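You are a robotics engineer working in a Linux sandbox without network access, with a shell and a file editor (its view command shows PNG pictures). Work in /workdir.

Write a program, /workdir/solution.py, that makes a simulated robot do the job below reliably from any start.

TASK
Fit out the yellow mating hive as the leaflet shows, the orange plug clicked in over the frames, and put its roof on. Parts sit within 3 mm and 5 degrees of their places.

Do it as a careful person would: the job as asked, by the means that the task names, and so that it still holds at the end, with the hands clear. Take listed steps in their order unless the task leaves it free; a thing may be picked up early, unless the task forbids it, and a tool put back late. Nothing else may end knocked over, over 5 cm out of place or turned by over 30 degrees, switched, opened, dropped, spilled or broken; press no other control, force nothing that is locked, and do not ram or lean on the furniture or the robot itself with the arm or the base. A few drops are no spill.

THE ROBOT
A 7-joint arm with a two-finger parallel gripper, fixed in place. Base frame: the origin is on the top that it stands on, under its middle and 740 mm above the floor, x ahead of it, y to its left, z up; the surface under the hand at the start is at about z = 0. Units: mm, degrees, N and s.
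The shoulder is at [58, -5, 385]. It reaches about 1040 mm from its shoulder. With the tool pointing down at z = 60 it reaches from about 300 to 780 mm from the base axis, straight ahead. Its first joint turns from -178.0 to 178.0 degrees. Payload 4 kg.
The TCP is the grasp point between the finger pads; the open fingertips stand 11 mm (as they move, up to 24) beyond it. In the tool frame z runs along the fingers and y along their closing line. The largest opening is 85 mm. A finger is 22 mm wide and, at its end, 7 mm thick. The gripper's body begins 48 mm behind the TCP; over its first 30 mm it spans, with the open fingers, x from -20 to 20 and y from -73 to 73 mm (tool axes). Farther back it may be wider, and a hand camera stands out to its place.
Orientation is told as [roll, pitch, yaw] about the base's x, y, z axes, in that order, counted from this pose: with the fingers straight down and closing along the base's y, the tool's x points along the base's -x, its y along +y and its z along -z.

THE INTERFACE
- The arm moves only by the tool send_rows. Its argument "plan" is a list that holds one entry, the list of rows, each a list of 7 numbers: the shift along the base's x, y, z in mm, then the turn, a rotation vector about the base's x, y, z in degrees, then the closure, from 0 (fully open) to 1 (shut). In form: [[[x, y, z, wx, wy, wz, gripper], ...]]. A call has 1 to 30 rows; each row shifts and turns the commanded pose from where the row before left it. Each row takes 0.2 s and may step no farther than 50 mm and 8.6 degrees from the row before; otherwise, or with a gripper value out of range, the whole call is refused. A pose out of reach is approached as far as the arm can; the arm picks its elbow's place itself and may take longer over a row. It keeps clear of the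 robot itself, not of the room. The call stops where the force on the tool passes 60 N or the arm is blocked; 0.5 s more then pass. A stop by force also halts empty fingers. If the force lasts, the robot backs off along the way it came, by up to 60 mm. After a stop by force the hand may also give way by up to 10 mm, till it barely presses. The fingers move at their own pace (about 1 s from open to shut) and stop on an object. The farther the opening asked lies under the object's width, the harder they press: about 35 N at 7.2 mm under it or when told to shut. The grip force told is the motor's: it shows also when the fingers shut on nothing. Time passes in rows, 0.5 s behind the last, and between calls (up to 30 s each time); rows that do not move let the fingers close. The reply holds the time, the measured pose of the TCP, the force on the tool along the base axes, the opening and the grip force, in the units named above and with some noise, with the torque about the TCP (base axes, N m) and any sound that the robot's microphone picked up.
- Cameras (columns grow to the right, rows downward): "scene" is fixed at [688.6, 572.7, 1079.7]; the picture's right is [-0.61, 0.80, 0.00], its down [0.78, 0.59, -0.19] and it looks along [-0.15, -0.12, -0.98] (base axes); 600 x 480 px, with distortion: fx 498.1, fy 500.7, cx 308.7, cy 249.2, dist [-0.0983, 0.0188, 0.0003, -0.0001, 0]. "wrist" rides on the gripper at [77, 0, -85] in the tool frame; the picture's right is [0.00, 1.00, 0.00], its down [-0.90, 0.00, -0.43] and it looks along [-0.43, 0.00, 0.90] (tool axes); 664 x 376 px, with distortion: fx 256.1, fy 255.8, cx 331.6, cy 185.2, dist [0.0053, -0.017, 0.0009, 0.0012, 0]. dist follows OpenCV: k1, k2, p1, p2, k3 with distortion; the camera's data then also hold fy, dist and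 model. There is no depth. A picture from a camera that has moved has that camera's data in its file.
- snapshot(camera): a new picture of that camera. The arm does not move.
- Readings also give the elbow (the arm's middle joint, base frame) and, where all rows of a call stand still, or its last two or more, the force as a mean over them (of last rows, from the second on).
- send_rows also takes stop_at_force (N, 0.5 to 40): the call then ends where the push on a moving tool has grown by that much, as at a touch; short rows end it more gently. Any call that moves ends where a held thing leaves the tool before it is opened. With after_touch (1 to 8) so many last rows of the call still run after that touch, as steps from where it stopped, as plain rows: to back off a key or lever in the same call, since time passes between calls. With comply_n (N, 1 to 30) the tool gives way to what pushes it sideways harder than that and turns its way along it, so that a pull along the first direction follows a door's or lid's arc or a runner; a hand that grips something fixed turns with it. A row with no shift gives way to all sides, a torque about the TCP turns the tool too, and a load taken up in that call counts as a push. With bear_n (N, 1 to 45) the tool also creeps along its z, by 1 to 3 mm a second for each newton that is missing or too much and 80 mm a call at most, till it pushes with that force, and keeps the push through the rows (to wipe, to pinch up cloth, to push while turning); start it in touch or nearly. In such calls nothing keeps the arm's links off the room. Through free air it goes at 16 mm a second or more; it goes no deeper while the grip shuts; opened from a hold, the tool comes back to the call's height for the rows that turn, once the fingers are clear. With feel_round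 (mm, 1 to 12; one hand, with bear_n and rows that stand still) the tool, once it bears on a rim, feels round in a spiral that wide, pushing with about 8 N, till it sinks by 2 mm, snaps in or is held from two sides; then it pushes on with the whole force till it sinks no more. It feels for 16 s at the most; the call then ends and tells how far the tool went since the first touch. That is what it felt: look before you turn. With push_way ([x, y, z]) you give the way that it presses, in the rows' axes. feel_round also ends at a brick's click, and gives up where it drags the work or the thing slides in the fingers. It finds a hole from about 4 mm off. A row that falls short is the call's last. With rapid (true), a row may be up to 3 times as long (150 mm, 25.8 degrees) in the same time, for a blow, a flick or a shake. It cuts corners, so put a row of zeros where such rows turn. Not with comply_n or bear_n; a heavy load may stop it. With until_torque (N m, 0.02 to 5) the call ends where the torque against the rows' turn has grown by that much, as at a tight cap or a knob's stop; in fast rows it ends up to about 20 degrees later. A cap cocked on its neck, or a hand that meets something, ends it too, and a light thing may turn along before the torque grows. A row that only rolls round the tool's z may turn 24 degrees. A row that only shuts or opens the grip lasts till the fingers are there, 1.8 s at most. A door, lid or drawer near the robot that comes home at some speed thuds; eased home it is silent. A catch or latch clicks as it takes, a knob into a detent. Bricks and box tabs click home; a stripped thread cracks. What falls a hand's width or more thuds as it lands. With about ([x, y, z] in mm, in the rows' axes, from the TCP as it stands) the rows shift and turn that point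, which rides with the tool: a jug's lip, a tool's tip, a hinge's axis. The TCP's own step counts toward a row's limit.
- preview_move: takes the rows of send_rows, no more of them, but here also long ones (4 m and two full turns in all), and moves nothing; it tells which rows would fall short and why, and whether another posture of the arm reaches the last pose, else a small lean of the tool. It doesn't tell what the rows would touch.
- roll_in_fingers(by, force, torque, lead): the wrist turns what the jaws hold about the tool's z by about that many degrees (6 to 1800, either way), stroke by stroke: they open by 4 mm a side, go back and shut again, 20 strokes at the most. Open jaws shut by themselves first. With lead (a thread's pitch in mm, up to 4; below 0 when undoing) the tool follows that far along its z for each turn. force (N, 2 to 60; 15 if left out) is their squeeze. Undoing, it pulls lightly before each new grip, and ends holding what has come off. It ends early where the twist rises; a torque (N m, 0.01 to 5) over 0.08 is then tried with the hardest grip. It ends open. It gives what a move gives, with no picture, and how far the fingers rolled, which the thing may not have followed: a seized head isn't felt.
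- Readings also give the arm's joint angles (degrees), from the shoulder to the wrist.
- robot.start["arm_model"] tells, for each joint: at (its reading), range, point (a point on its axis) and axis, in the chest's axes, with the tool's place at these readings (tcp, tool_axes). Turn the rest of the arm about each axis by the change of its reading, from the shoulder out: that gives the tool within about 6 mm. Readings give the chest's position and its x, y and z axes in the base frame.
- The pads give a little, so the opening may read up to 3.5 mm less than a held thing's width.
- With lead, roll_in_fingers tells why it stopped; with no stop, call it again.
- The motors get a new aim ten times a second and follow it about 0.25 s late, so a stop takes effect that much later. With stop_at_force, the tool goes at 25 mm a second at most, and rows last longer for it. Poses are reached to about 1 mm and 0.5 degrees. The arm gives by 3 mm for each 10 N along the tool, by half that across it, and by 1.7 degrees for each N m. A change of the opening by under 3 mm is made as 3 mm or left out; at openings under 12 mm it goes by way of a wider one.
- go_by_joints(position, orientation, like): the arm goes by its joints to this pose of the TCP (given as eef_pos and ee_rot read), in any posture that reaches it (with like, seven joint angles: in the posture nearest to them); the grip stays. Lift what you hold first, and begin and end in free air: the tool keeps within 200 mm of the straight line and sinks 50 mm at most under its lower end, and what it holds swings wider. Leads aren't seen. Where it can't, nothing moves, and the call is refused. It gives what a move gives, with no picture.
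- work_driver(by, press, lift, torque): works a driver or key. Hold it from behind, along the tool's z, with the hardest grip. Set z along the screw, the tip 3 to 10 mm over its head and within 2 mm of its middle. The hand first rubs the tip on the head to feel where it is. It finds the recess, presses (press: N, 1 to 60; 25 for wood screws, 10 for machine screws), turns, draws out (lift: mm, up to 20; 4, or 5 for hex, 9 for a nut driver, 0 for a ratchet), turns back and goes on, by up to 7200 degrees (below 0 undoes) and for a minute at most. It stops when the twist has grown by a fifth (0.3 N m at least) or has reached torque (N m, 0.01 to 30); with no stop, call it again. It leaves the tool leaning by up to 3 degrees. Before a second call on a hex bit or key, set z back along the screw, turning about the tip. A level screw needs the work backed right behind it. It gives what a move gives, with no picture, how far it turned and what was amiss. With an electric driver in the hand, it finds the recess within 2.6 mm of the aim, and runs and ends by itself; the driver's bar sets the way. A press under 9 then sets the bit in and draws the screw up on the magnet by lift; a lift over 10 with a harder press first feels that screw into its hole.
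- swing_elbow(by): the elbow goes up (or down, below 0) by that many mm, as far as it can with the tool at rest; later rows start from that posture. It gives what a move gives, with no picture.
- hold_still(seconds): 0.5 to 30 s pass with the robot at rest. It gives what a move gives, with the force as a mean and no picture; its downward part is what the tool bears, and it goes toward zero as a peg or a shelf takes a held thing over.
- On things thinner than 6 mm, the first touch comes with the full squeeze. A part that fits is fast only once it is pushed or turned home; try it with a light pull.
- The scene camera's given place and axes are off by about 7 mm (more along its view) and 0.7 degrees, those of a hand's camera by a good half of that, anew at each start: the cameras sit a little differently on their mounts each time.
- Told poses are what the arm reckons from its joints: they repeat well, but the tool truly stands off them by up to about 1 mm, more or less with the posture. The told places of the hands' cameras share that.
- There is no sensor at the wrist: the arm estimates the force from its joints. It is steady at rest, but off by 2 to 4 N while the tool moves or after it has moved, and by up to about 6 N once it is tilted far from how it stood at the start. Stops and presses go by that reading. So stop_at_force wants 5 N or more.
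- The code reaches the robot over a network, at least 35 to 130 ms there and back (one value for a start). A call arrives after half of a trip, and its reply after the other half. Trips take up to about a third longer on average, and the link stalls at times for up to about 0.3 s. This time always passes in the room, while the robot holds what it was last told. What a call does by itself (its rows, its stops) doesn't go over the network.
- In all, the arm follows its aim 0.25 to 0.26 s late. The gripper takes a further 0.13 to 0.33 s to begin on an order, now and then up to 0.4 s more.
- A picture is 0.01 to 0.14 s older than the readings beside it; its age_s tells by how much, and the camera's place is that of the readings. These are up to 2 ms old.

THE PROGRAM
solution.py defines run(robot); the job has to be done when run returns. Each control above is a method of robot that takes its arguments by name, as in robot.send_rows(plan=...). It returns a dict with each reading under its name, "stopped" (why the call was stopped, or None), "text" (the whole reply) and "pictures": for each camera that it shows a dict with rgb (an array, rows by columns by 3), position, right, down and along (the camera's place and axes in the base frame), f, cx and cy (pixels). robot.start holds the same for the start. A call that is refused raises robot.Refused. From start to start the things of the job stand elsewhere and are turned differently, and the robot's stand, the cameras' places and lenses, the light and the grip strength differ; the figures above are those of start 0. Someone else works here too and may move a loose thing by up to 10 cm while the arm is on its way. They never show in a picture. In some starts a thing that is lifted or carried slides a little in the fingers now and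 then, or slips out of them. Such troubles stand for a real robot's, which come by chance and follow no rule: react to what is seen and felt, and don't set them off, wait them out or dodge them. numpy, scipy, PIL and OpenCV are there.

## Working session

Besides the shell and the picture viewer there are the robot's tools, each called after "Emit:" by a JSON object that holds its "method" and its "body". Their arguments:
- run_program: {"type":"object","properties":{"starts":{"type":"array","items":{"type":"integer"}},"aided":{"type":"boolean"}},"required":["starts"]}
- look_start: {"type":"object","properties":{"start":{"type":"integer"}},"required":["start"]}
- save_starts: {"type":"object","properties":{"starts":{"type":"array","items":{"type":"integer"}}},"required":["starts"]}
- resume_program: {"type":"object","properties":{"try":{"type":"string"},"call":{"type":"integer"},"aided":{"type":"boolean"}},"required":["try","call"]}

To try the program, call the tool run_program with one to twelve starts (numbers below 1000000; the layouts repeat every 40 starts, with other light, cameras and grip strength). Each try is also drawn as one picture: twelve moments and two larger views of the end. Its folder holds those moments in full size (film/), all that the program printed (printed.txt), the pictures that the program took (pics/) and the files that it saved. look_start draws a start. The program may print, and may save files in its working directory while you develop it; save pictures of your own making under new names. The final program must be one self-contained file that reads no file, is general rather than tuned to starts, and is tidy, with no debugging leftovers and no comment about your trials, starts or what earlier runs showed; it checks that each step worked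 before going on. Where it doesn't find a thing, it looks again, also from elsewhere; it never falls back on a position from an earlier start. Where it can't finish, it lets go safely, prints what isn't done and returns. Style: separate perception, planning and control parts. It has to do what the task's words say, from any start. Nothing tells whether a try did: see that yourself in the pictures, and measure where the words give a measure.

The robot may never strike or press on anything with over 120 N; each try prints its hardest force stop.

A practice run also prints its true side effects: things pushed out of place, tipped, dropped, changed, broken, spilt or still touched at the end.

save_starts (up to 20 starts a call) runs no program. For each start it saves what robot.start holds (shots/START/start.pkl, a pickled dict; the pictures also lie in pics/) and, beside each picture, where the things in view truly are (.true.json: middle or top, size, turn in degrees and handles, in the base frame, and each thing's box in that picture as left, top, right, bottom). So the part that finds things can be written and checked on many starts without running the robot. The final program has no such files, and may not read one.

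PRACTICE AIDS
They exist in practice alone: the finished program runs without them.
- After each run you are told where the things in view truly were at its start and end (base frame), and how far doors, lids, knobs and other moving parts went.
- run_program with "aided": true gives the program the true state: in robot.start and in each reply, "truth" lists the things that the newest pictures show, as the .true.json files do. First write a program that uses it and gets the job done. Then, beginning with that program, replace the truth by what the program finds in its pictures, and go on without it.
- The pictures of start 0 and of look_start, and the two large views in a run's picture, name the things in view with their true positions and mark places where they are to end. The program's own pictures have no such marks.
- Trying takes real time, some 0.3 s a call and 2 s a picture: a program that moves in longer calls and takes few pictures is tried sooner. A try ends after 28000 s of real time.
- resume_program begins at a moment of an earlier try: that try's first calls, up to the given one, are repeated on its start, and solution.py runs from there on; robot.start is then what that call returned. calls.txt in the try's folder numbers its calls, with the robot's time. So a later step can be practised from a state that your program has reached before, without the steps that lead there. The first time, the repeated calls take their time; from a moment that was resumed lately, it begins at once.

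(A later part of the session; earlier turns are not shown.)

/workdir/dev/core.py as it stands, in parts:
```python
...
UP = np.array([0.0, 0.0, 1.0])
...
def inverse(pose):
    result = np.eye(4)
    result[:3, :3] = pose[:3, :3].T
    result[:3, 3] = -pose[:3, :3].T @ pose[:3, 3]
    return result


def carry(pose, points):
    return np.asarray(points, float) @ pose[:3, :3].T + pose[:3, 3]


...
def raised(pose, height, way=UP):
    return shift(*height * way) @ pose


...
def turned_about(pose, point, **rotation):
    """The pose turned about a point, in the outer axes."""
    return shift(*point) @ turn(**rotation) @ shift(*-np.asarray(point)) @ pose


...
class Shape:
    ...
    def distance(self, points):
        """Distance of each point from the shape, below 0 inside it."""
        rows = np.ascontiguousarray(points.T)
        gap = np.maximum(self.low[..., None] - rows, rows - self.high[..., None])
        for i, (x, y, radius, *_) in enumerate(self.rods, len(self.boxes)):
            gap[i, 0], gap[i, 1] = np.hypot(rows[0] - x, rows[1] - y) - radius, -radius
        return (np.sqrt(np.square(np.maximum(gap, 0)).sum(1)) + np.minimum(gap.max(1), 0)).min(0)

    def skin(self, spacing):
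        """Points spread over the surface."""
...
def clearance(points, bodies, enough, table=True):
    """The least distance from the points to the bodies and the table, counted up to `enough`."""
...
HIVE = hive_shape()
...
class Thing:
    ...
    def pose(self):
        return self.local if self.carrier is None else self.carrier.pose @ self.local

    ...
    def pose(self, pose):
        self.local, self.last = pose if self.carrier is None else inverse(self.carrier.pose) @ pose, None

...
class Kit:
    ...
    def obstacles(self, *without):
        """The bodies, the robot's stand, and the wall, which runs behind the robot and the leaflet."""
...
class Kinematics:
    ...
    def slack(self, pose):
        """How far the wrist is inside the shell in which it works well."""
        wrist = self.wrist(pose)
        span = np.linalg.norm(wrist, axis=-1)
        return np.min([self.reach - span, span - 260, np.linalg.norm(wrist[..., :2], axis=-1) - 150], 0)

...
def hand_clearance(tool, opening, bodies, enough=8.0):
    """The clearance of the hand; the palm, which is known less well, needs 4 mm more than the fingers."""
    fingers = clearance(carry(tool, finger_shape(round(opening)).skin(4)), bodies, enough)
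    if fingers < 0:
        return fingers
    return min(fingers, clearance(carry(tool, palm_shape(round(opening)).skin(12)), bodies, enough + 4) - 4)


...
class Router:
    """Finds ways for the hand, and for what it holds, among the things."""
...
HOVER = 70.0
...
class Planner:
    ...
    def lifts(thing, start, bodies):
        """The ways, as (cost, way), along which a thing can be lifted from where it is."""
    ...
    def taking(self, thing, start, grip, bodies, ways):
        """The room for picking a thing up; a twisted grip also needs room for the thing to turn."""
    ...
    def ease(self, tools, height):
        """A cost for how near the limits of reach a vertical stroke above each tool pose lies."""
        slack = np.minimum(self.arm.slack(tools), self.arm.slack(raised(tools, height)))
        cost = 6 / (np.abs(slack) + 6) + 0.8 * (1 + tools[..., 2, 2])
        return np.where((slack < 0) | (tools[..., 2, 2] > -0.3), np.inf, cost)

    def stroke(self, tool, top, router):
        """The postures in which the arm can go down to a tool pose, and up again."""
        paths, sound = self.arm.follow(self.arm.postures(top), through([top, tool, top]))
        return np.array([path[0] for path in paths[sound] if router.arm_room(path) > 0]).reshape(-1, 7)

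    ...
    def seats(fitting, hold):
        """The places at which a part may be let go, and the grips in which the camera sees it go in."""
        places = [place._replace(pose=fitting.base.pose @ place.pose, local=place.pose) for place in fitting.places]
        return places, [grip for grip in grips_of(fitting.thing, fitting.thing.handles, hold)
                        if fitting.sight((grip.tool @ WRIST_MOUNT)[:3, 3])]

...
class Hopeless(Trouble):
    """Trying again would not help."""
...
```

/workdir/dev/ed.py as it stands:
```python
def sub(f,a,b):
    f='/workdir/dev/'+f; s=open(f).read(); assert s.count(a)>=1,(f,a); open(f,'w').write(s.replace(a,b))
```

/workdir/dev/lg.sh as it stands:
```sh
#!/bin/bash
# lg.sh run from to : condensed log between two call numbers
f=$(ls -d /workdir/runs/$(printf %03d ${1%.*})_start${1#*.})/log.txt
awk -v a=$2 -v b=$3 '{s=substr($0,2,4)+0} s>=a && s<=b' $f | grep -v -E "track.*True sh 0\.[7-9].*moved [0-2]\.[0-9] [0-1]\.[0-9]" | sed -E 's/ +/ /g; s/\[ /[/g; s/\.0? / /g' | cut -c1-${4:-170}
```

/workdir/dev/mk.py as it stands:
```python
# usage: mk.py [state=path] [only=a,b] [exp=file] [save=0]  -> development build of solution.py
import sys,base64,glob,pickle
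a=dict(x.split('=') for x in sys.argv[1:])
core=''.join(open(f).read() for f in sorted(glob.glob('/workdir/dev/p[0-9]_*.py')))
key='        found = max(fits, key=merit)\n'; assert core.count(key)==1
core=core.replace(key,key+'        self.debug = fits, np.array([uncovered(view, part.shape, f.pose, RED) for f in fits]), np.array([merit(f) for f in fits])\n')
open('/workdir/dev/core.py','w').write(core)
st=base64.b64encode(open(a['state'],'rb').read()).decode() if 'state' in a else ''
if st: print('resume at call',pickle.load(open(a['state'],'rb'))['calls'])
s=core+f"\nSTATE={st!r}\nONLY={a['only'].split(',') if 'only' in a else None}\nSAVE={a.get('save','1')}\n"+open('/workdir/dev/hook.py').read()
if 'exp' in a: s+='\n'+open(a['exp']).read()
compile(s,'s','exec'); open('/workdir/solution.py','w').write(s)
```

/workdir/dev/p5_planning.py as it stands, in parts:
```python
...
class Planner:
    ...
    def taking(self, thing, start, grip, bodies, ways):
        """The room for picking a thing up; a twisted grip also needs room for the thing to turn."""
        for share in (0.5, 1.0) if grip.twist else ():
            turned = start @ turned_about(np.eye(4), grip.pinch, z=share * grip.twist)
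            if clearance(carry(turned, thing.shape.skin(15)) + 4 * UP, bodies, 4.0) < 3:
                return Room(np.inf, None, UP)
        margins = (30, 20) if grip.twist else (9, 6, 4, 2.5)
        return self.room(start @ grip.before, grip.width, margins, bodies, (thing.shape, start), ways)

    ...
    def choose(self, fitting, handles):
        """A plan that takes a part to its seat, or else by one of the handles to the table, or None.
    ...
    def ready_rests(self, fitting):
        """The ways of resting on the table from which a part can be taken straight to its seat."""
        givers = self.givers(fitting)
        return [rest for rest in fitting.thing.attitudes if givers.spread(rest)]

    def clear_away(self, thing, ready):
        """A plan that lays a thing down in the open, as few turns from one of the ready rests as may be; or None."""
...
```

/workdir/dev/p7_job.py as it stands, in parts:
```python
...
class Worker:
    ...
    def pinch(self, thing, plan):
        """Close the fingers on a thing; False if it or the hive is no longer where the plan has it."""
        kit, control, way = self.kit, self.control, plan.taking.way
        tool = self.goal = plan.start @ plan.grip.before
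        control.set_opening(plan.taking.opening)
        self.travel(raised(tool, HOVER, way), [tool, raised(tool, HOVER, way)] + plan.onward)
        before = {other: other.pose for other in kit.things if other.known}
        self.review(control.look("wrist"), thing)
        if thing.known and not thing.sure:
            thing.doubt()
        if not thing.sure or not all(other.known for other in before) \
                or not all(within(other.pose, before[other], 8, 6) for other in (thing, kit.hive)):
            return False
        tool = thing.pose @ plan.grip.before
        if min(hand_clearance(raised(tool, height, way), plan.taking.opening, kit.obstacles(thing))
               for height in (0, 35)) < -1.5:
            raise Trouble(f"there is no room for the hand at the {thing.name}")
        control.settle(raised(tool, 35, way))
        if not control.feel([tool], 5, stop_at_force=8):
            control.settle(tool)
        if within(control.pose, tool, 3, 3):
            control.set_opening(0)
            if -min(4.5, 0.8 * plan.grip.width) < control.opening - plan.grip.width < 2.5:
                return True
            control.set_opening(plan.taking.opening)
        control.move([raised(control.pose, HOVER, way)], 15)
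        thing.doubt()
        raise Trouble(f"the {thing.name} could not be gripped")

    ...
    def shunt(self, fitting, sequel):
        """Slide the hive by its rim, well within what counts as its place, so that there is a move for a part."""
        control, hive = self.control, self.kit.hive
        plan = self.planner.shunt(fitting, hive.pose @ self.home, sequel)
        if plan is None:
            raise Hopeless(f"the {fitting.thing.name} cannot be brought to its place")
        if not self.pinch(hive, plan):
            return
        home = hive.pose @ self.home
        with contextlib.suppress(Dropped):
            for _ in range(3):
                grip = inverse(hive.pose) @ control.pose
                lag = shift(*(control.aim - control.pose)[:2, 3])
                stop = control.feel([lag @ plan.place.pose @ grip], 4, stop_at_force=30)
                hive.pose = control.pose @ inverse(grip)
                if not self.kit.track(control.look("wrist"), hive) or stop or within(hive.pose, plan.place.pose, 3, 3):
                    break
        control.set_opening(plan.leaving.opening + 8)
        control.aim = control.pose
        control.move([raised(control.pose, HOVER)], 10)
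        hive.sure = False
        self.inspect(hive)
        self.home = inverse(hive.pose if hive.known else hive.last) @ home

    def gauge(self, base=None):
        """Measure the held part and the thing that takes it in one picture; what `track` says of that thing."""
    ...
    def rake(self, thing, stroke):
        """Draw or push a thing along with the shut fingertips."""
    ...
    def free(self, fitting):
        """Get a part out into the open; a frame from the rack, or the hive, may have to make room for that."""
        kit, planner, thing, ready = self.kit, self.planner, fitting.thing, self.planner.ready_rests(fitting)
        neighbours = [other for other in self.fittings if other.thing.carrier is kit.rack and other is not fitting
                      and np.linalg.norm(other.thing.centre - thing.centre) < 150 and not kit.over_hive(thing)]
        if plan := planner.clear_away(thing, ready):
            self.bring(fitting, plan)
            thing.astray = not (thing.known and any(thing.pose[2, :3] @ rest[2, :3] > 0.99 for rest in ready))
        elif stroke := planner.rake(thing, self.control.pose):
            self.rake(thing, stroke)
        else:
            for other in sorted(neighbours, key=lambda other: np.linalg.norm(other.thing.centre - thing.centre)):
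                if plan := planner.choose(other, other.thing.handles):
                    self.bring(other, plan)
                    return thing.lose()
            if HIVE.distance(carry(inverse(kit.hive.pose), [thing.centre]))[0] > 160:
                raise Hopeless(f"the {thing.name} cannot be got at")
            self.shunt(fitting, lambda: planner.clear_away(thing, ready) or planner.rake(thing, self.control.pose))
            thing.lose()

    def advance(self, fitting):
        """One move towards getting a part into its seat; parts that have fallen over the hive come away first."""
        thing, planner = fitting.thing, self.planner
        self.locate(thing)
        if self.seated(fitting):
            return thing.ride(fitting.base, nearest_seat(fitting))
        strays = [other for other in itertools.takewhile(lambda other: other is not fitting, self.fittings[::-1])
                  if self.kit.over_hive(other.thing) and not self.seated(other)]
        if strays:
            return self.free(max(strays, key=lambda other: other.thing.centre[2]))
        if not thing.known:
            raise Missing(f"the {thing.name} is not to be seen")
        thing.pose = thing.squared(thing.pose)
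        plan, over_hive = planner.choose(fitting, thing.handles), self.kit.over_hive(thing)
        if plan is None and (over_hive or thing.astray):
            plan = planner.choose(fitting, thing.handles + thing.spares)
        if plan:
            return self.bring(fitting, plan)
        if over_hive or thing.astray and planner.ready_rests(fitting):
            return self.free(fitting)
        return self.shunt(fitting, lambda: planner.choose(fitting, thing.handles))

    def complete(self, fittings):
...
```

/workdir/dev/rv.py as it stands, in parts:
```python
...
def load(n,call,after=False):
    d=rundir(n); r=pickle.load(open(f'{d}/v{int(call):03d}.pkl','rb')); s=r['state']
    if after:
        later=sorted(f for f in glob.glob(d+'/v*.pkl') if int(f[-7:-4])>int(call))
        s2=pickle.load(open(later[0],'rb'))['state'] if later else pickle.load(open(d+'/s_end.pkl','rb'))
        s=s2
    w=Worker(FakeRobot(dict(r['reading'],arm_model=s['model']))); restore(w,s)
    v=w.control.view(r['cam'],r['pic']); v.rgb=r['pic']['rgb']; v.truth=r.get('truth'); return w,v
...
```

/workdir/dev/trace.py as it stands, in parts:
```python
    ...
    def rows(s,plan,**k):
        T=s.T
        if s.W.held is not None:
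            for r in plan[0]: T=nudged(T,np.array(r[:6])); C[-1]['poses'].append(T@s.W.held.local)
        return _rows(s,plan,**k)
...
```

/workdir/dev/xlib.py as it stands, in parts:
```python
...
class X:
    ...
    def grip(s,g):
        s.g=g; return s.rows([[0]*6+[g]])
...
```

```bash
cd /workdir/dev; export OMP_NUM_THREADS=1; cat > t46.py <<'E'
from rv import *
for c in (434,457):
    w,v=load('32.66',c,True); k=w.kit; P=w.planner; t=k.roof; f=w.fittings[-1]
    bodies=k.obstacles(t); ways=P.lifts(t,t.pose,bodies); print(c,'ways',len(ways), 'gap',clearance(carry(t.pose,t.shape.skin(10))+4*UP,bodies,90,False))
    places,gs=P.seats(f,0); rows=[]; seen=set()
    for g in gs:
        T=t.pose@g.before; s=min(P.arm.slack(T),P.arm.slack(raised(T,HOVER)))
        if s<0: continue
        tilt=round(np.degrees(np.arccos(-T[2,2]))); key=(tilt,g.twist)
        if key in seen: continue
        seen.add(key)
        turned=t.pose@turned_about(np.eye(4),g.pinch,z=g.twist); tc=clearance(carry(turned,t.shape.skin(15))+4*UP,bodies,30.)
        room=P.taking(t,t.pose,g,bodies,ways)
        put=[float(P.ease(p.pose@g.tool,p.entry)) for p in places]
        rows.append((tilt,g.twist,s,tc,hand_clearance(T,g.width+40,bodies),hand_clearance(T,g.width+40,[(t.shape,t.pose)]),room.cost,min(put), len(P.stroke(T,raised(T,HOVER),Router(P.arm,bodies,18)))))
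    for r in sorted(rows): print(np.array(r))
E
python t46.py
```

```text
434 ways 6 gap 35.90191294083519
[45.   24.    7.71  3.28 -5.47  7.23   inf  0.26 15.  ]
[50.   12.    3.2   3.23 -9.65  6.4    inf  0.31 17.  ]
[50.   24.    0.27  3.32  8.    8.    0.3   0.31 15.  ]
[55.   12.    1.77  3.24 -5.99  5.62   inf  0.37  0.  ]
[55.   24.   13.11  3.32  1.56  8.    1.33  0.37 16.  ]
[60.   12.    9.52  3.24 -9.54  4.89   inf  0.43  0.  ]
[60.   24.   31.64  3.3  -9.13  4.89   inf  0.43  0.  ]
[65.   12.   14.09  3.24 -9.39 -0.6    inf  0.49  0.  ]
[65.   24.   37.42  3.3  -8.82 -4.62   inf  0.49  0.  ]
[70.   12.   20.05  3.24 -9.56  0.24   inf  0.55  0.  ]
[70.   24.   44.74  3.29 -9.11 -6.7    inf  0.55  0.  ]
457 ways 7 gap 40.70790605018008
[45.   12.    7.89  2.95 -4.38  7.23   inf  0.26 14.  ]
[45.   24.    1.4   2.99  8.    8.     inf  0.26 14.  ]
[50.    0.    4.94  2.94 -9.09  6.4    inf  0.31 17.  ]
[50.   12.    8.98  2.95  1.    6.4    inf  0.31 14.  ]
[50.   24.    1.28  3.    8.    8.     inf  0.31 14.  ]
[55.    0.    2.32  2.94 -6.18  5.62   inf  0.37  0.  ]
[55.   12.   10.77  2.95  5.49  8.     inf  0.37 16.  ]
[55.   24.   14.83  3.    8.    8.     inf  0.37 17.  ]
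[60.    0.   10.46  2.94 -8.57  4.89   inf  0.43  0.  ]
[60.   12.   31.24  2.95 -8.83  4.89   inf  0.43  0.  ]
[60.   24.   36.02  2.99 -6.36  4.89   inf  0.43  0.  ]
[65.    0.   15.37  2.94 -8.16  4.23   inf  0.49  0.  ]
[65.   12.   37.28  2.95 -8.7  -0.6    inf  0.49  0.  ]
[65.   24.   42.34  2.99 -8.41 -4.62   inf  0.49  0.  ]
[70.    0.   22.16  2.94 -9.58  5.69   inf  0.55  0.  ]
[70.   12.   45.3   2.95 -9.61  0.24   inf  0.55  0.  ]
[70.   24.   50.77  2.99 -9.37 -6.7    inf  0.55  0.  ]
```

View /workdir/view/a.png

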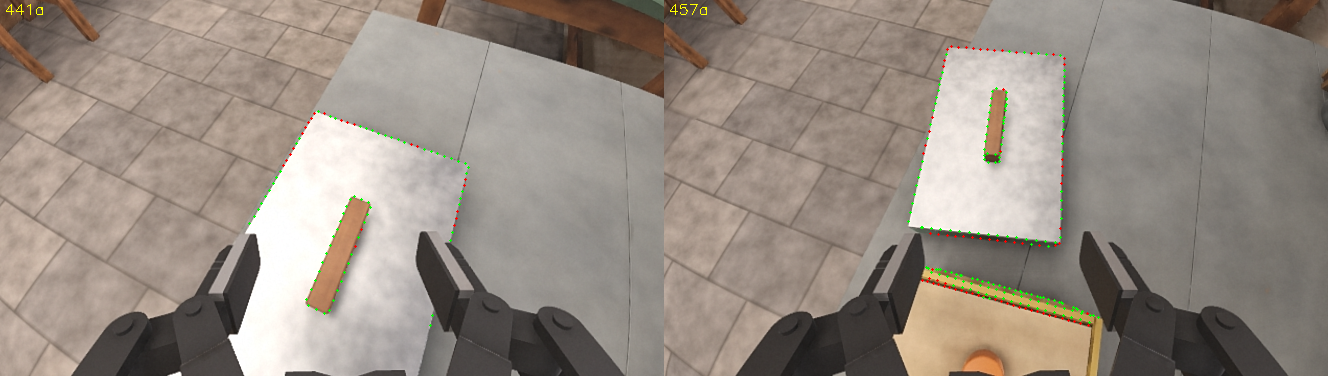

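```bash
cd /workdir/dev; export OMP_NUM_THREADS=1; python - <<'E'
from ed import sub
sub('p5_planning.py','''            if clearance(carry(turned, thing.shape.skin(15)) + 4 * UP, bodies, 4.0) < 3:
''','''            if clearance(carry(turned, thing.shape.skin(15)), bodies, 4.0, table=False) < 3:
''')
sub('p7_job.py','''            if -min(4.5, 0.8 * plan.grip.width) < control.opening - plan.grip.width < 2.5:
                return True
''','''            askew = 0.25 * abs(plan.grip.twist)  # a thing turns the last of its way only once it is lifted
            if -min(4.5, 0.8 * plan.grip.width) < control.opening - plan.grip.width < 2.5 + askew:
                return True
''')
sub('p7_job.py','''        """Slide the hive by its rim, well within what counts as its place, so that there is a move for a part."""
        control, hive = self.control, self.kit.hive
        plan = self.planner.shunt(fitting, hive.pose @ self.home, sequel)
        if plan is None:
            raise Hopeless(f"the {fitting.thing.name} cannot be brought to its place")
        if not self.pinch(hive, plan):
            return
''','''        """Slide the hive by its rim, well within its place, so that there is a move for a part; whether that helps."""
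        control, hive = self.control, self.kit.hive
        plan = self.planner.shunt(fitting, hive.pose @ self.home, sequel)
        if plan is None or not self.pinch(hive, plan):
            return plan is not None
''')
sub('p7_job.py','''        self.home = inverse(hive.pose if hive.known else hive.last) @ home
''','''        self.home = inverse(hive.pose if hive.known else hive.last) @ home
        return True
''')
sub('p7_job.py','''            if HIVE.distance(carry(inverse(kit.hive.pose), [thing.centre]))[0] > 160:
                raise Hopeless(f"the {thing.name} cannot be got at")
            self.shunt(fitting, lambda: planner.clear_away(thing, ready) or planner.rake(thing, self.control.pose))
''','''            if HIVE.distance(carry(inverse(kit.hive.pose), [thing.centre]))[0] > 160 or not self.shunt(
                    fitting, lambda: planner.clear_away(thing, ready) or planner.rake(thing, self.control.pose)):
                raise Hopeless(f"the {thing.name} cannot be got at")
''')
sub('p7_job.py','''        if over_hive or thing.astray and planner.ready_rests(fitting):
            return self.free(fitting)
        return self.shunt(fitting, lambda: planner.choose(fitting, thing.handles))
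''','''        ready = planner.ready_rests(fitting)
        if over_hive or thing.astray and ready:
            return self.free(fitting)
        if not self.shunt(fitting, lambda: planner.choose(fitting, thing.handles)):
            if not ready:
                raise Hopeless(f"the {thing.name} cannot be brought to its place")
            thing.astray = True
''')
E
python lint.py; python mk.py state=../runs/032_start66/s_roof.pkl only=roof
```

```text
unused def run
2739 lines; long: [] triple blank 0
resume at call 428
```

Emit:
{"method": "resume_program", "body": {"try": "032_start66", "call": 428, "aided": true}}

```text
start 66: the program ran to its end; ended at 699 s after 55 calls; force stops 0; side effects: none; picture: runs/033_start66/film.png
truly, at the start (base frame, mm): yellow mating hive middle [574.0, 488.0, 57.0], turned -175.0 degrees; little comb frame middle [398.0, 535.0, 51.0], turned 171.0 degrees; little comb frame middle [359.0, 542.0, 51.0], turned 171.0 degrees; little comb frame middle [319.0, 548.0, 51.0], turned 171.0 degrees; little comb frame middle [280.0, 554.0, 51.0], turned 171.0 degrees; white queen excluder middle [242.0, 560.0, 55.0], turned 171.0 degrees; red entrance gate middle [275.0, 400.0, 3.0], turned 44.0 degrees; blue bee feeder middle [97.0, 296.0, 45.0], turned -146.0 degrees; plywood crown board middle [821.0, 201.0, 12.0], turned -171.0 degrees; tin hive roof middle [864.0, 545.0, 31.0], turned -180.0 degrees; orange cell plug middle [539.0, 290.0, 14.0], turned -153.0 degrees; hive leaflet middle [433.0, 95.0, 133.0], turned 176.0 degrees; wooden plug rest middle [280.0, 295.0, 12.0], turned 180.0 degrees
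truly, at the end (base frame, mm): yellow mating hive middle [574.0, 487.0, 57.0], turned -175.0 degrees; red entrance gate middle [620.0, 561.0, 52.0], turned -175.0 degrees; tin hive roof middle [574.0, 471.0, 133.0], turned -175.0 degrees; slotted frame holder middle [304.0, 550.0, 15.0], turned 171.0 degrees; wooden plug rest middle [280.0, 295.0, 12.0], turned 180.0 degrees; hive leaflet middle [433.0, 95.0, 133.0], turned 176.0 degrees
[483  699s] END cpu 8 shots 8
```

```bash
cd /workdir/dev; cat ../runs/033_start66/log.txt | cut -c1-200; python mk.py
```

```text
[428  612s] == roof cpu 1
[430  613s]  > inspect roof
[434  617s]   find roof W sh 0.89 n 485 [863.5 544.2  30.7] 
[434  617s]   track roof W True sh 0.89 n 485.0 moved 0.0 0.0 TRUE[0.5 0.8 0.3] 
[434  617s]   plan roof cost 7.3 w18 gc3.9 tw24 open 78/30 way [0. 0. 1.] tilt 50->50 entry 45  
[434  617s]  > pinch roof
[437  624s]    swing [ 0.2  0.   0.1  0.   2.2 -0.2 -2.4]
[440  635s]   track roof W True sh 0.97 n 277.0 moved 0.5 0.1 TRUE[0.9 0.7 0.1] 
[448  645s]   set_opening width 20.5 F [-0.5, -0.3, 5.7] 
[449  645s]    ! send_rows {} stopped in row 9: the arm was blocked [] F [-0.7, -0.5, -3.3] z 84.4
[450  648s]    ! send_rows {} stopped in row 9: the arm was blocked [] F [0.3, -1.0, -4.0] z 92.5
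[451  653s]   feel off [-0.8 -1.  -3.1 -0.   0.3  0.2] slack 39 
[452  654s]  > insert roof
[460  667s]   gauge roof True pick 5 sh 0.91 dpart [ -1.   -0.7 -14.1   0.4   2.1  -5.8] in hive [  0.9 130.5 132.1  -3.4   0.5 174.3] TRUE[ 0.3 -0.1  0.1] 
[460  667s]   track hive W True sh 0.94 n 118.0 moved 1.7 0.3 TRUE[1.1 1.3 0. ] 
[465  672s]   gauge roof True pick 0 sh 0.93 dpart [-0.1  0.2 -0.3  0.1  0.1 -0.2] in hive [ -0.8 129.1 146.    0.2   0.3 179.3] TRUE[ 0.5 -0.2  0.9] 
[465  672s]   track hive W True sh 0.94 n 112.0 moved 0.5 0.1 TRUE[1.  1.8 0. ] 
[471  682s]   gauge roof True pick 0 sh 0.90 dpart [-0.5 -0.1  0.  -0.   0.3  0. ] in hive [  0.4  -0.  138.7  -1.1   0.1 179.9] TRUE[ 0.7 -0.3  1.3] 
[471  682s]   track hive W None sh 0.00 n 0.0 moved 0.0 0.0 TRUE[1.  1.8 0. ] 
[478  691s]   gauge roof True pick 0 sh 0.92 dpart [-0.5 -0.4  0.1 -0.3  0.5  0.2] in hive [  -0.3    0.   101.5    0.1    0.9 -179.9] TRUE[0.4 0.4 0.5] 
[478  691s]   track hive W None sh 0.00 n 0.0 moved 0.0 0.0 TRUE[1.  1.8 0. ] 
[480  697s]  > verify roof
[482  697s]   track hive W None sh 0.00 n 0.0 moved 0.0 0.0 TRUE[1.  1.8 0. ] 
[482  697s]   track roof W True sh 0.96 n 261.0 moved 0.4 0.3 local [  0.4   0.3 101.5  -0.   -0.5 180. ] TRUE[0.1 0.9 0.5] 
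[483  699s] END cpu 8 shots 8
```

Emit:
{"method": "run_program", "body": {"starts": [76,77,78,79,80,81,82,83,84,85,86,87], "aided": true}}

```text
start 76: the simulator could not run this start; take another

start 77: the program ran to its end; ended at 718 s after 530 calls; force stops 0; side effects: none; picture: runs/034_start77/film.png
truly, at the start (base frame, mm): yellow mating hive middle [496.0, 493.0, 57.0], turned 17.0 degrees; little comb frame middle [280.0, 544.0, 51.0], turned 174.0 degrees; little comb frame middle [240.0, 549.0, 51.0], turned 174.0 degrees; little comb frame middle [200.0, 553.0, 51.0], turned 174.0 degrees; little comb frame middle [161.0, 558.0, 51.0], turned 174.0 degrees; white queen excluder middle [123.0, 562.0, 55.0], turned 174.0 degrees; red entrance gate middle [216.0, 427.0, 3.0], turned -68.0 degrees; blue bee feeder middle [592.0, 300.0, 45.0], turned 79.0 degrees; plywood crown board middle [854.0, 202.0, 12.0], turned -81.0 degrees; tin hive roof middle [820.0, 482.0, 31.0], turned -179.0 degrees; orange cell plug middle [74.0, 370.0, 14.0], turned 38.0 degrees; hive leaflet middle [427.0, 78.0, 133.0], turned -175.0 degrees
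truly, at the end (base frame, mm): yellow mating hive middle [495.0, 494.0, 57.0], turned 16.0 degrees; tin hive roof middle [491.0, 510.0, 133.0], turned -164.0 degrees; slotted frame holder middle [184.0, 555.0, 15.0], turned 174.0 degrees; wooden plug rest middle [230.0, 295.0, 12.0], turned 180.0 degrees
[ 30   59s] TROUBLE the gate could not be gripped
[127  188s] TROUBLE the feeder could not be gripped
[530  718s] END cpu 99 shots 82

start 78: the program ran to its end; ended at 936 s after 708 calls; force stops 0; side effects: none; picture: runs/034_start78/film.png
truly, at the start (base frame, mm): yellow mating hive middle [510.0, 508.0, 57.0], turned -78.0 degrees; little comb frame middle [252.0, 518.0, 51.0], turned 170.0 degrees; little comb frame middle [213.0, 525.0, 51.0], turned 170.0 degrees; little comb frame middle [173.0, 532.0, 51.0], turned 170.0 degrees; little comb frame middle [134.0, 539.0, 51.0], turned 170.0 degrees; white queen excluder middle [96.0, 545.0, 55.0], turned 170.0 degrees; red entrance gate middle [1.0, 287.0, 3.0], turned 105.0 degrees; blue bee feeder middle [355.0, 277.0, 45.0], turned -114.0 degrees; plywood crown board middle [773.0, 235.0, 12.0], turned -37.0 degrees; tin hive roof middle [785.0, 529.0, 31.0], turned -3.0 degrees; orange cell plug middle [247.0, 395.0, 14.0], turned 127.0 degrees; hive leaflet middle [393.0, 71.0, 133.0], turned 172.0 degrees; wooden plug rest middle [180.0, 295.0, 12.0], turned 180.0 degrees; slotted frame holder middle [157.0, 534.0, 15.0], turned 170.0 degrees
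truly, at the end (base frame, mm): yellow mating hive middle [486.0, 482.0, 57.0], turned -55.0 degrees; tin hive roof middle [498.0, 493.0, 133.0], turned 125.0 degrees; slotted frame holder middle [158.0, 534.0, 15.0], turned 170.0 degrees
[ 20   48s]  > shunt gate
[ 40   83s]  > shunt gate
[600  784s] TROUBLE the roof does not go in
[708  936s] END cpu 133 shots 114

start 79: the program ran to its end; ended at 800 s after 536 calls; force stops 0; side effects: none; picture: runs/034_start79/film.png
truly, at the start (base frame, mm): yellow mating hive middle [513.0, 479.0, 57.0], turned -169.0 degrees; little comb frame middle [306.0, 522.0, 51.0], turned -169.0 degrees; little comb frame middle [266.0, 515.0, 51.0], turned -169.0 degrees; little comb frame middle [227.0, 507.0, 51.0], turned -169.0 degrees; little comb frame middle [188.0, 500.0, 51.0], turned -169.0 degrees; white queen excluder middle [150.0, 493.0, 55.0], turned -169.0 degrees; red entrance gate middle [149.0, 345.0, 3.0], turned -41.0 degrees; blue bee feeder middle [329.0, 309.0, 45.0], turned -98.0 degrees; plywood crown board middle [866.0, 220.0, 12.0], turned 90.0 degrees; tin hive roof middle [838.0, 529.0, 31.0], turned -171.0 degrees; orange cell plug middle [533.0, 303.0, 14.0], turned -127.0 degrees; slotted frame holder middle [211.0, 504.0, 15.0], turned -169.0 degrees; wooden plug rest middle [230.0, 295.0, 12.0], turned 180.0 degrees
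truly, at the end (base frame, mm): yellow mating hive middle [513.0, 479.0, 57.0], turned -170.0 degrees; red entrance gate middle [551.0, 557.0, 52.0], turned -170.0 degrees; tin hive roof middle [516.0, 465.0, 133.0], turned -169.0 degrees; slotted frame holder middle [211.0, 504.0, 15.0], turned -169.0 degrees; hive leaflet middle [544.0, 85.0, 133.0], turned -174.0 degrees
[535  800s] END cpu 109 shots 81

start 80: the program ran to its end; ended at 718 s after 525 calls; force stops 0; side effects: none; picture: runs/034_start80/film.png
truly, at the start (base frame, mm): yellow mating hive middle [563.0, 440.0, 57.0], turned 110.0 degrees; little comb frame middle [376.0, 490.0, 51.0], turned 175.0 degrees; little comb frame middle [336.0, 494.0, 51.0], turned 175.0 degrees; little comb frame middle [296.0, 497.0, 51.0], turned 175.0 degrees; little comb frame middle [256.0, 501.0, 51.0], turned 175.0 degrees; white queen excluder middle [218.0, 504.0, 55.0], turned 175.0 degrees; red entrance gate middle [299.0, 309.0, 3.0], turned 169.0 degrees; blue bee feeder middle [443.0, 224.0, 45.0], turned -127.0 degrees; plywood crown board middle [818.0, 265.0, 12.0], turned 0.0 degrees; tin hive roof middle [893.0, 468.0, 31.0], turned -1.0 degrees; orange cell plug middle [372.0, 339.0, 14.0], turned -80.0 degrees; wooden plug rest middle [280.0, 244.0, 12.0], turned -180.0 degrees; hive leaflet middle [555.0, 47.0, 133.0], turned -180.0 degrees; slotted frame holder middle [280.0, 499.0, 15.0], turned 175.0 degrees
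truly, at the end (base frame, mm): yellow mating hive middle [562.0, 440.0, 57.0], turned 110.0 degrees; red entrance gate middle [645.0, 414.0, 52.0], turned 110.0 degrees; tin hive roof middle [549.0, 436.0, 133.0], turned 110.0 degrees; slotted frame holder middle [280.0, 499.0, 15.0], turned 175.0 degrees; hive leaflet middle [555.0, 47.0, 133.0], turned -180.0 degrees; wooden plug rest middle [280.0, 244.0, 12.0], turned -180.0 degrees
[366  490s] TROUBLE the crown board could not be gripped
[525  718s] END cpu 91 shots 80

start 81: the program ran to its end; ended at 756 s after 554 calls; force stops 0; side effects: none; picture: runs/034_start81/film.png
truly, at the start (base frame, mm): yellow mating hive middle [507.0, 445.0, 57.0], turned -174.0 degrees; little comb frame middle [302.0, 510.0, 51.0], turned -176.0 degrees; little comb frame middle [262.0, 508.0, 51.0], turned -176.0 degrees; little comb frame middle [222.0, 505.0, 51.0], turned -176.0 degrees; little comb frame middle [182.0, 502.0, 51.0], turned -176.0 degrees; white queen excluder middle [144.0, 500.0, 55.0], turned -176.0 degrees; red entrance gate middle [157.0, 303.0, 3.0], turned -120.0 degrees; blue bee feeder middle [332.0, 370.0, 45.0], turned -1.0 degrees; plywood crown board middle [843.0, 312.0, 12.0], turned -178.0 degrees; tin hive roof middle [805.0, 510.0, 31.0], turned -179.0 degrees; orange cell plug middle [560.0, 286.0, 14.0], turned 115.0 degrees; slotted frame holder middle [206.0, 504.0, 15.0], turned -176.0 degrees; wooden plug rest middle [230.0, 295.0, 12.0], turned 180.0 degrees
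truly, at the end (base frame, mm): yellow mating hive middle [507.0, 445.0, 57.0], turned -174.0 degrees; red entrance gate middle [551.0, 519.0, 52.0], turned -174.0 degrees; tin hive roof middle [510.0, 431.0, 133.0], turned -175.0 degrees; hive leaflet middle [517.0, 91.0, 133.0], turned 177.0 degrees; slotted frame holder middle [206.0, 504.0, 15.0], turned -176.0 degrees
[204  271s] TROUBLE it slipped out of the fingers
[207  273s]  > hunt frame 2
[494  678s] TROUBLE it slipped out of the fingers
[497  680s]  > hunt roof
[554  756s] END cpu 121 shots 86

start 82: the program ran to its end; ended at 787 s after 522 calls; force stops 0; side effects: none; picture: runs/034_start82/film.png
truly, at the start (base frame, mm): yellow mating hive middle [492.0, 534.0, 57.0], turned 179.0 degrees; little comb frame middle [290.0, 550.0, 51.0], turned 177.0 degrees; little comb frame middle [250.0, 552.0, 51.0], turned 177.0 degrees; little comb frame middle [210.0, 555.0, 51.0], turned 177.0 degrees; little comb frame middle [170.0, 557.0, 51.0], turned 177.0 degrees; white queen excluder middle [132.0, 559.0, 55.0], turned 177.0 degrees; red entrance gate middle [328.0, 365.0, 3.0], turned -42.0 degrees; blue bee feeder middle [138.0, 350.0, 45.0], turned -178.0 degrees; plywood crown board middle [781.0, 354.0, 12.0], turned -2.0 degrees; tin hive roof middle [813.0, 539.0, 31.0], turned 178.0 degrees; orange cell plug middle [522.0, 368.0, 14.0], turned -35.0 degrees; hive leaflet middle [625.0, 117.0, 133.0], turned -180.0 degrees
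truly, at the end (base frame, mm): 
[112  170s] TROUBLE it slipped out of the fingers
[115  172s]  > hunt feeder
[126  193s]  > free feeder
[198  330s] TROUBLE the feeder could not be gripped
[214  347s] TROUBLE the feeder could not be gripped
[230  368s] TROUBLE the feeder could not be gripped
[245  389s] TROUBLE the feeder could not be gripped
[260  405s] TROUBLE the feeder could not be gripped
[275  426s] TROUBLE the feeder could not be gripped
[290  447s] TROUBLE the feeder could not be gripped
[305  462s] TROUBLE the feeder could not be gripped
[320  483s] TROUBLE the feeder could not be gripped
[346  510s] TROUBLE the feeder could not be gripped
[361  527s] TROUBLE the feeder could not be gripped
[378  551s] TROUBLE the feeder could not be gripped
[396  580s] TROUBLE the feeder could not be gripped
[411  601s] TROUBLE the feeder could not be gripped
[430  634s] TROUBLE the feeder could not be gripped
[447  665s] TROUBLE the feeder could not be gripped
[465  698s] TROUBLE the feeder could not be gripped
[481  719s] TROUBLE the feeder could not be gripped
[503  754s] TROUBLE the feeder could not be gripped
[520  784s] TROUBLE the feeder could not be gripped
Stopped: the feeder could not be gripped. Not done: feeder, excluder, frame 1, frame 2, frame 3, frame 4, check of the inside, crown board, plug, roof.
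[522  787s] END cpu 158 shots 92

start 83: the program ran to its end; ended at 691 s after 501 calls; force stops 0; side effects: none; picture: runs/034_start83/film.png
truly, at the start (base frame, mm): yellow mating hive middle [557.0, -77.0, 57.0], turned 0.0 degrees; little comb frame middle [542.0, 184.0, 51.0], turned 135.0 degrees; little comb frame middle [514.0, 213.0, 51.0], turned 135.0 degrees; little comb frame middle [486.0, 241.0, 51.0], turned 135.0 degrees; little comb frame middle [458.0, 269.0, 51.0], turned 135.0 degrees; white queen excluder middle [431.0, 296.0, 55.0], turned 135.0 degrees; red entrance gate middle [643.0, 160.0, 3.0], turned -49.0 degrees; blue bee feeder middle [208.0, 316.0, 45.0], turned 92.0 degrees; plywood crown board middle [731.0, -412.0, 12.0], turned -135.0 degrees; tin hive roof middle [859.0, -193.0, 31.0], turned 135.0 degrees; orange cell plug middle [332.0, 178.0, 14.0], turned -77.0 degrees; hive leaflet middle [290.0, -234.0, 133.0], turned 138.0 degrees
truly, at the end (base frame, mm): yellow mating hive middle [557.0, -77.0, 57.0], turned 0.0 degrees; tin hive roof middle [558.0, -62.0, 133.0], turned 180.0 degrees; hive leaflet middle [290.0, -234.0, 133.0], turned 138.0 degrees; wooden plug rest middle [301.0, 46.0, 12.0], turned 135.0 degrees; slotted frame holder middle [475.0, 252.0, 15.0], turned 135.0 degrees
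[500  691s] END cpu 90 shots 74

start 84: the program ran to its end; ended at 752 s after 550 calls; force stops 0; side effects: none; picture: runs/034_start84/film.png
truly, at the start (base frame, mm): yellow mating hive middle [484.0, 467.0, 57.0], turned 178.0 degrees; little comb frame middle [271.0, 561.0, 51.0], turned -177.0 degrees; little comb frame middle [231.0, 559.0, 51.0], turned -177.0 degrees; little comb frame middle [191.0, 556.0, 51.0], turned -177.0 degrees; little comb frame middle [151.0, 554.0, 51.0], turned -177.0 degrees; white queen excluder middle [113.0, 552.0, 55.0], turned -177.0 degrees; red entrance gate middle [2.0, 595.0, 3.0], turned -115.0 degrees; blue bee feeder middle [264.0, 419.0, 45.0], turned 58.0 degrees; plywood crown board middle [775.0, 309.0, 12.0], turned -180.0 degrees; tin hive roof middle [799.0, 516.0, 31.0], turned -174.0 degrees; orange cell plug middle [379.0, 305.0, 14.0], turned 7.0 degrees; hive leaflet middle [560.0, 118.0, 133.0], turned -179.0 degrees; wooden plug rest middle [230.0, 295.0, 12.0], turned 180.0 degrees
truly, at the end (base frame, mm): yellow mating hive middle [484.0, 465.0, 57.0], turned 178.0 degrees; red entrance gate middle [539.0, 533.0, 52.0], turned 178.0 degrees; tin hive roof middle [484.0, 452.0, 133.0], turned 178.0 degrees; hive leaflet middle [560.0, 118.0, 133.0], turned -179.0 degrees; slotted frame holder middle [175.0, 556.0, 15.0], turned -177.0 degrees
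[236  318s] TROUBLE it slipped out of the fingers
[239  320s]  > hunt frame 2
[550  752s] END cpu 130 shots 83

start 85: the program ran to its end; ended at 729 s after 498 calls; force stops 0; side effects: none; picture: runs/034_start85/film.png
truly, at the start (base frame, mm): yellow mating hive middle [486.0, 389.0, 57.0], turned -86.0 degrees; little comb frame middle [316.0, 512.0, 51.0], turned -168.0 degrees; little comb frame middle [277.0, 503.0, 51.0], turned -168.0 degrees; little comb frame middle [238.0, 495.0, 51.0], turned -168.0 degrees; little comb frame middle [199.0, 486.0, 51.0], turned -168.0 degrees; white queen excluder middle [162.0, 478.0, 55.0], turned -168.0 degrees; red entrance gate middle [245.0, 317.0, 3.0], turned -82.0 degrees; blue bee feeder middle [17.0, 480.0, 45.0], turned -87.0 degrees; plywood crown board middle [807.0, 287.0, 12.0], turned 163.0 degrees; tin hive roof middle [822.0, 496.0, 31.0], turned 180.0 degrees; orange cell plug middle [345.0, 270.0, 14.0], turned -180.0 degrees; slotted frame holder middle [222.0, 492.0, 15.0], turned -168.0 degrees; wooden plug rest middle [230.0, 245.0, 12.0], turned 180.0 degrees; hive leaflet middle [440.0, 71.0, 133.0], turned -176.0 degrees
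truly, at the end (base frame, mm): yellow mating hive middle [578.0, 389.0, 57.0], turned -86.0 degrees; red entrance gate middle [505.0, 436.0, 52.0], turned -86.0 degrees; tin hive roof middle [593.0, 390.0, 133.0], turned -86.0 degrees; hive leaflet middle [440.0, 71.0, 133.0], turned -176.0 degrees
[498  729s] END cpu 109 shots 80

start 86: the program ran to its end; ended at 737 s after 541 calls; force stops 0; side effects: none; picture: runs/034_start86/film.png
truly, at the start (base frame, mm): yellow mating hive middle [480.0, 354.0, 57.0], turned -82.0 degrees; little comb frame middle [259.0, 557.0, 51.0], turned -169.0 degrees; little comb frame middle [219.0, 550.0, 51.0], turned -169.0 degrees; little comb frame middle [180.0, 542.0, 51.0], turned -169.0 degrees; little comb frame middle [141.0, 535.0, 51.0], turned -169.0 degrees; white queen excluder middle [103.0, 528.0, 55.0], turned -169.0 degrees; red entrance gate middle [294.0, 402.0, 3.0], turned 74.0 degrees; blue bee feeder middle [106.0, 354.0, 45.0], turned 86.0 degrees; plywood crown board middle [765.0, 309.0, 12.0], turned -21.0 degrees; tin hive roof middle [831.0, 522.0, 31.0], turned 176.0 degrees; orange cell plug middle [309.0, 260.0, 14.0], turned 107.0 degrees; hive leaflet middle [496.0, 70.0, 133.0], turned -180.0 degrees; wooden plug rest middle [230.0, 295.0, 12.0], turned 180.0 degrees
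truly, at the end (base frame, mm): yellow mating hive middle [480.0, 355.0, 57.0], turned -82.0 degrees; tin hive roof middle [496.0, 358.0, 133.0], turned -82.0 degrees; hive leaflet middle [496.0, 70.0, 133.0], turned -180.0 degrees; wooden plug rest middle [230.0, 295.0, 12.0], turned 180.0 degrees
[540  737s] END cpu 99 shots 85

start 87: the program ran to its end; ended at 873 s after 584 calls; force stops 0; side effects: none; picture: runs/034_start87/film.png
truly, at the start (base frame, mm): yellow mating hive middle [626.0, -67.0, 57.0], turned -133.0 degrees; little comb frame middle [580.0, 122.0, 51.0], turned 135.0 degrees; little comb frame middle [552.0, 150.0, 51.0], turned 135.0 degrees; little comb frame middle [524.0, 178.0, 51.0], turned 135.0 degrees; little comb frame middle [495.0, 207.0, 51.0], turned 135.0 degrees; white queen excluder middle [469.0, 234.0, 55.0], turned 135.0 degrees; red entrance gate middle [336.0, 377.0, 3.0], turned -141.0 degrees; blue bee feeder middle [347.0, 163.0, 45.0], turned 37.0 degrees; plywood crown board middle [764.0, -375.0, 12.0], turned -33.0 degrees; tin hive roof middle [890.0, -213.0, 31.0], turned 138.0 degrees; orange cell plug middle [259.0, 114.0, 14.0], turned 87.0 degrees; slotted frame holder middle [512.0, 190.0, 15.0], turned 135.0 degrees; wooden plug rest middle [301.0, 46.0, 12.0], turned 135.0 degrees
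truly, at the end (base frame, mm): yellow mating hive middle [627.0, -67.0, 57.0], turned -133.0 degrees; red entrance gate middle [612.0, 19.0, 52.0], turned -133.0 degrees; tin hive roof middle [639.0, -77.0, 133.0], turned -133.0 degrees; hive leaflet middle [299.0, -216.0, 133.0], turned 145.0 degrees; slotted frame holder middle [512.0, 190.0, 15.0], turned 135.0 degrees; wooden plug rest middle [301.0, 46.0, 12.0], turned 135.0 degrees
[ 78  126s] TROUBLE it slipped out of the fingers
[ 81  128s]  > hunt feeder
[ 90  140s]  > free feeder
[584  873s] END cpu 126 shots 89
```

```bash
cd /workdir/dev; export OMP_NUM_THREADS=1; python chk.py 34; ./lg.sh 34.82 95 250 170 | grep -v "track hive W True" | head -70
```

```text
77 10 snap ex:0.2/0 ga:0.9/0 fe:1.1/0 bo:1.3/0 ro:1.6/0 pl:0.5/0 fr3:1.1/1 fr2:1.8/0 fr1:0.2/0 fr0:1.6/0
78 10 snap fr3:0.7/0 ex:1.0/0 fe:0.3/1 bo:1.4/0 ro:2.4/0 pl:1.0/0 ga:1.5/0 fr2:1.2/0 fr1:0.4/0 fr0:0.4/1
79 10 snap ex:0.5/0 ga:1.1/0 fe:0.7/1 bo:0.6/0 ro:0.9/1 pl:0.1/0 fr3:1.0/0 fr2:1.1/1 fr1:1.9/0 fr0:1.9/0
80 10 snap ex:0.3/0 ga:1.2/0 fe:0.8/0 bo:0.9/0 ro:1.6/0 pl:1.4/0 fr3:0.4/0 fr2:1.0/1 fr1:0.5/0 fr0:1.3/0
81 10 snap ex:0.6/0 ga:1.1/0 fe:1.0/1 bo:0.6/0 ro:1.7/1 pl:0.4/0 fr3:0.7/0 fr2:0.1/1 fr1:0.5/0 fr0:1.1/0
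82 6 NOSNAP ex:319.6/2 ga:1.8/0 fe:209.4/180 bo:349.6/1 ro:337.7/1 pl:182.8/91
83 10 snap ex:1.0/0 ga:0.0/0 fe:2.0/0 bo:0.0/0 ro:1.0/0 pl:0.5/0 fr3:0.0/0 fr2:0.4/0 fr1:0.3/0 fr0:0.5/0
84 10 snap ex:1.3/0 ga:0.6/0 fe:1.4/0 bo:1.8/0 ro:2.1/0 pl:1.0/0 fr3:1.5/0 fr2:1.1/0 fr1:0.8/0 fr0:1.0/0
85 10 snap ex:2.0/0 ga:0.5/0 fe:0.5/0 bo:1.4/0 ro:0.1/0 pl:1.2/0 fr3:0.1/0 fr2:1.4/0 fr1:0.7/0 fr0:1.1/0
86 10 snap ex:1.2/0 ga:0.6/0 fe:1.3/0 bo:1.4/0 ro:1.5/0 pl:0.3/0 fr3:1.0/0 fr2:1.7/0 fr1:0.4/0 fr0:0.2/0
87 10 snap ex:0.6/0 ga:0.8/0 fe:0.4/0 bo:1.0/0 ro:1.1/0 pl:0.7/0 fr3:0.9/0 fr2:0.4/0 fr1:0.6/0 fr0:0.8/0
[96 144s] > inspect feeder
[99 150s] find feeder W sh 0.96 n 140 [137.5 350.3 45.4] (1.6s)
[99 150s] plan feeder cost 2 w12 gc0.8 tw0 open 30/24 way [0 0 1.] tilt 5->5 entry 116 (1.9s)
[99 150s] > pinch feeder
[111 169s] set_opening width 11.8 F [-2.2, -0.6, 0.7] 
[112 169s] ! send_rows {} stopped in row 6: the held thing left the tool [] F [0.0, -0.7, -0.5] z 144.1
[112 170s] TROUBLE it slipped out of the fingers
[112 170s] > doubt feeder
[115 172s] > hunt feeder
[115 172s] > examine 
[119 176s] track hive W None sh 0.00 n 0 moved 0 0 TRUE[-0.1 -1.1 -0.2] 
[119 176s] track crown board W None sh 0.00 n 0 moved 0 0 TRUE[-0.9 -3.2 0 ] 
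[119 176s] track roof W None sh 0.00 n 0 moved 0 0 TRUE[-1.1 -2.5 -0 ] 
[119 176s] track leaflet W None sh 0.00 n 0 moved 0 0 
[119 176s] track plug W None sh 0.00 n 0 moved 0 0 TRUE[0.2 -1.1 0.2] 
[123 188s] track crown board W None sh 0.00 n 6 moved 0 0 TRUE[-0.9 -3.2 0 ] 
[123 188s] track rack W True sh 0.65 n 66 moved 1 0.1 
[123 188s] track roof W None sh 0.00 n 0 moved 0 0 TRUE[-1.1 -2.5 -0 ] 
[123 188s] track leaflet W None sh 0.00 n 0 moved 0 0 
[123 188s] track plug W True sh 0.57 n 45 moved 1.3 2.5 TRUE[1.4 -0.5 0.2] 
[126 193s] track crown board W True sh 0.84 n 192 moved 3.2 0.4 TRUE[1.5 -1.2 0.1] 
[126 193s] track roof W True sh 0.90 n 119 moved 4.8 0.2 TRUE[3.6 -2 0 ] 
[126 193s] track leaflet W True sh 0.64 n 41 moved 1.5 0.7 
[126 193s] track plug W True sh 0.64 n 60 moved 1.1 2.8 TRUE[0.5 -1.1 0.2] 
[126 193s] seek feeder sh 0.91 n 446 at [144.6 350.3 44.4] up [0.0, -0.0, -1.0] TRUE[0.4 -0.3 0.6] (8.4s)
[126 193s] plan feeder None 
[126 193s] stage feeder None 
[126 193s] plan feeder None 
[126 193s] stage feeder None 
[126 193s] plan feeder None 
[126 193s] stage feeder None (1.9s)
[126 193s] plan feeder None 
[126 193s] stage feeder None 
[126 193s] > free feeder
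[126 193s] clear_away feeder cost 6.1 w50 gc0.7 tw0 open 68/62 way [0 0 1.] tilt 45->45 entry 30 (2.7s)
[126 193s] > pinch feeder
[129 214s] swing [0 0.3 -0.3 -0.2 0.3 0.4 -0.3]
[140 230s] set_opening width 50 F [0.5, 0.2, -0.3] 
[141 232s] > lay_down 
[146 242s] gauge feeder True pick 0 sh 0.94 dpart [0.2 -0.8 -0 -0.3 0.1 0.1] in hive [146.8 219.3 85 74.2 -60.9 -60.8] TRUE[0.1 -0.9 1 ] 
[151 247s] ! send_rows {'stop_at_force': 6} stopped in row 6: touch [] F [-0.3, -0.6, 3.0] z 72.4
[155 253s] > inspect feeder
[158 258s] find feeder W sh 0.90 n 155 [383.6 309 55.5] 
[158 258s] plan feeder None 
[158 258s] stage feeder cost 7.1 w50 gc0.5 tw0 open 68/62 way [0 0 1.] tilt 30->60 entry 30 (14.3s)
[158 258s] > pinch feeder
[171 289s] set_opening width 50 F [0.2, -1.2, 0.5] 
[172 291s] > lay_down 
[177 300s] gauge feeder True pick 0 sh 0.94 dpart [-0.1 -0.4 0.7 -0.2 0.1 -0.1] in hive [102 212.5 31.2 -0.1 0.3 -118.5] TRUE[0.7 -1 -0.2] 
[182 304s] ! send_rows {'stop_at_force': 6} stopped in row 6: touch [] F [-0.9, 1.3, 2.3] z 75.9
[186 310s] > inspect feeder
[189 315s] find feeder W sh 0.87 n 140 [383.6 309.8 45.5] (1.5s)
[189 315s] plan feeder cost 1.9 w12 gc0.8 tw0 open 30/24 way [0 0 1.] tilt 5->5 entry 116 
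[189 315s] > pinch feeder
[197 326s] ! send_rows {'stop_at_force': 8} stopped in row 7: touch [] F [0.4, 0.6, 2.3] z 114.6
[198 330s] > doubt feeder
[198 330s] TROUBLE the feeder could not be gripped
[201 332s] > inspect feeder
[204 334s] find feeder W sh 0.78 n 182 [384.7 310.1 45 ] 
[204 334s] plan feeder cost 2 w12 gc0.8 tw0 open 30/24 way [0 0 1.] tilt 15->15 entry 116 
[204 334s] > pinch feeder
[213 344s] ! send_rows {'stop_at_force': 8} stopped in row 6: touch [] F [-0.7, 0.3, 2.3] z 115.8
[214 347s] > doubt feeder
[214 347s] TROUBLE the feeder could not be gripped
[217 349s] > inspect feeder
[220 351s] find feeder W sh 0.88 n 180 [384.6 310.3 44.7] 
[220 351s] plan feeder cost 2 w12 gc0.8 tw0 open 30/24 way [0 0 1.] tilt 5->5 entry 116 
[220 351s] > pinch feeder
[225 362s] track feeder W True sh 0.64 n 192 moved 2.1 0.3 TRUE[1.4 0.3 -0.6] 
[229 365s] ! send_rows {'stop_at_force': 8} stopped in row 6: touch [] F [0.1, 0.0, 2.1] z 114.4
```

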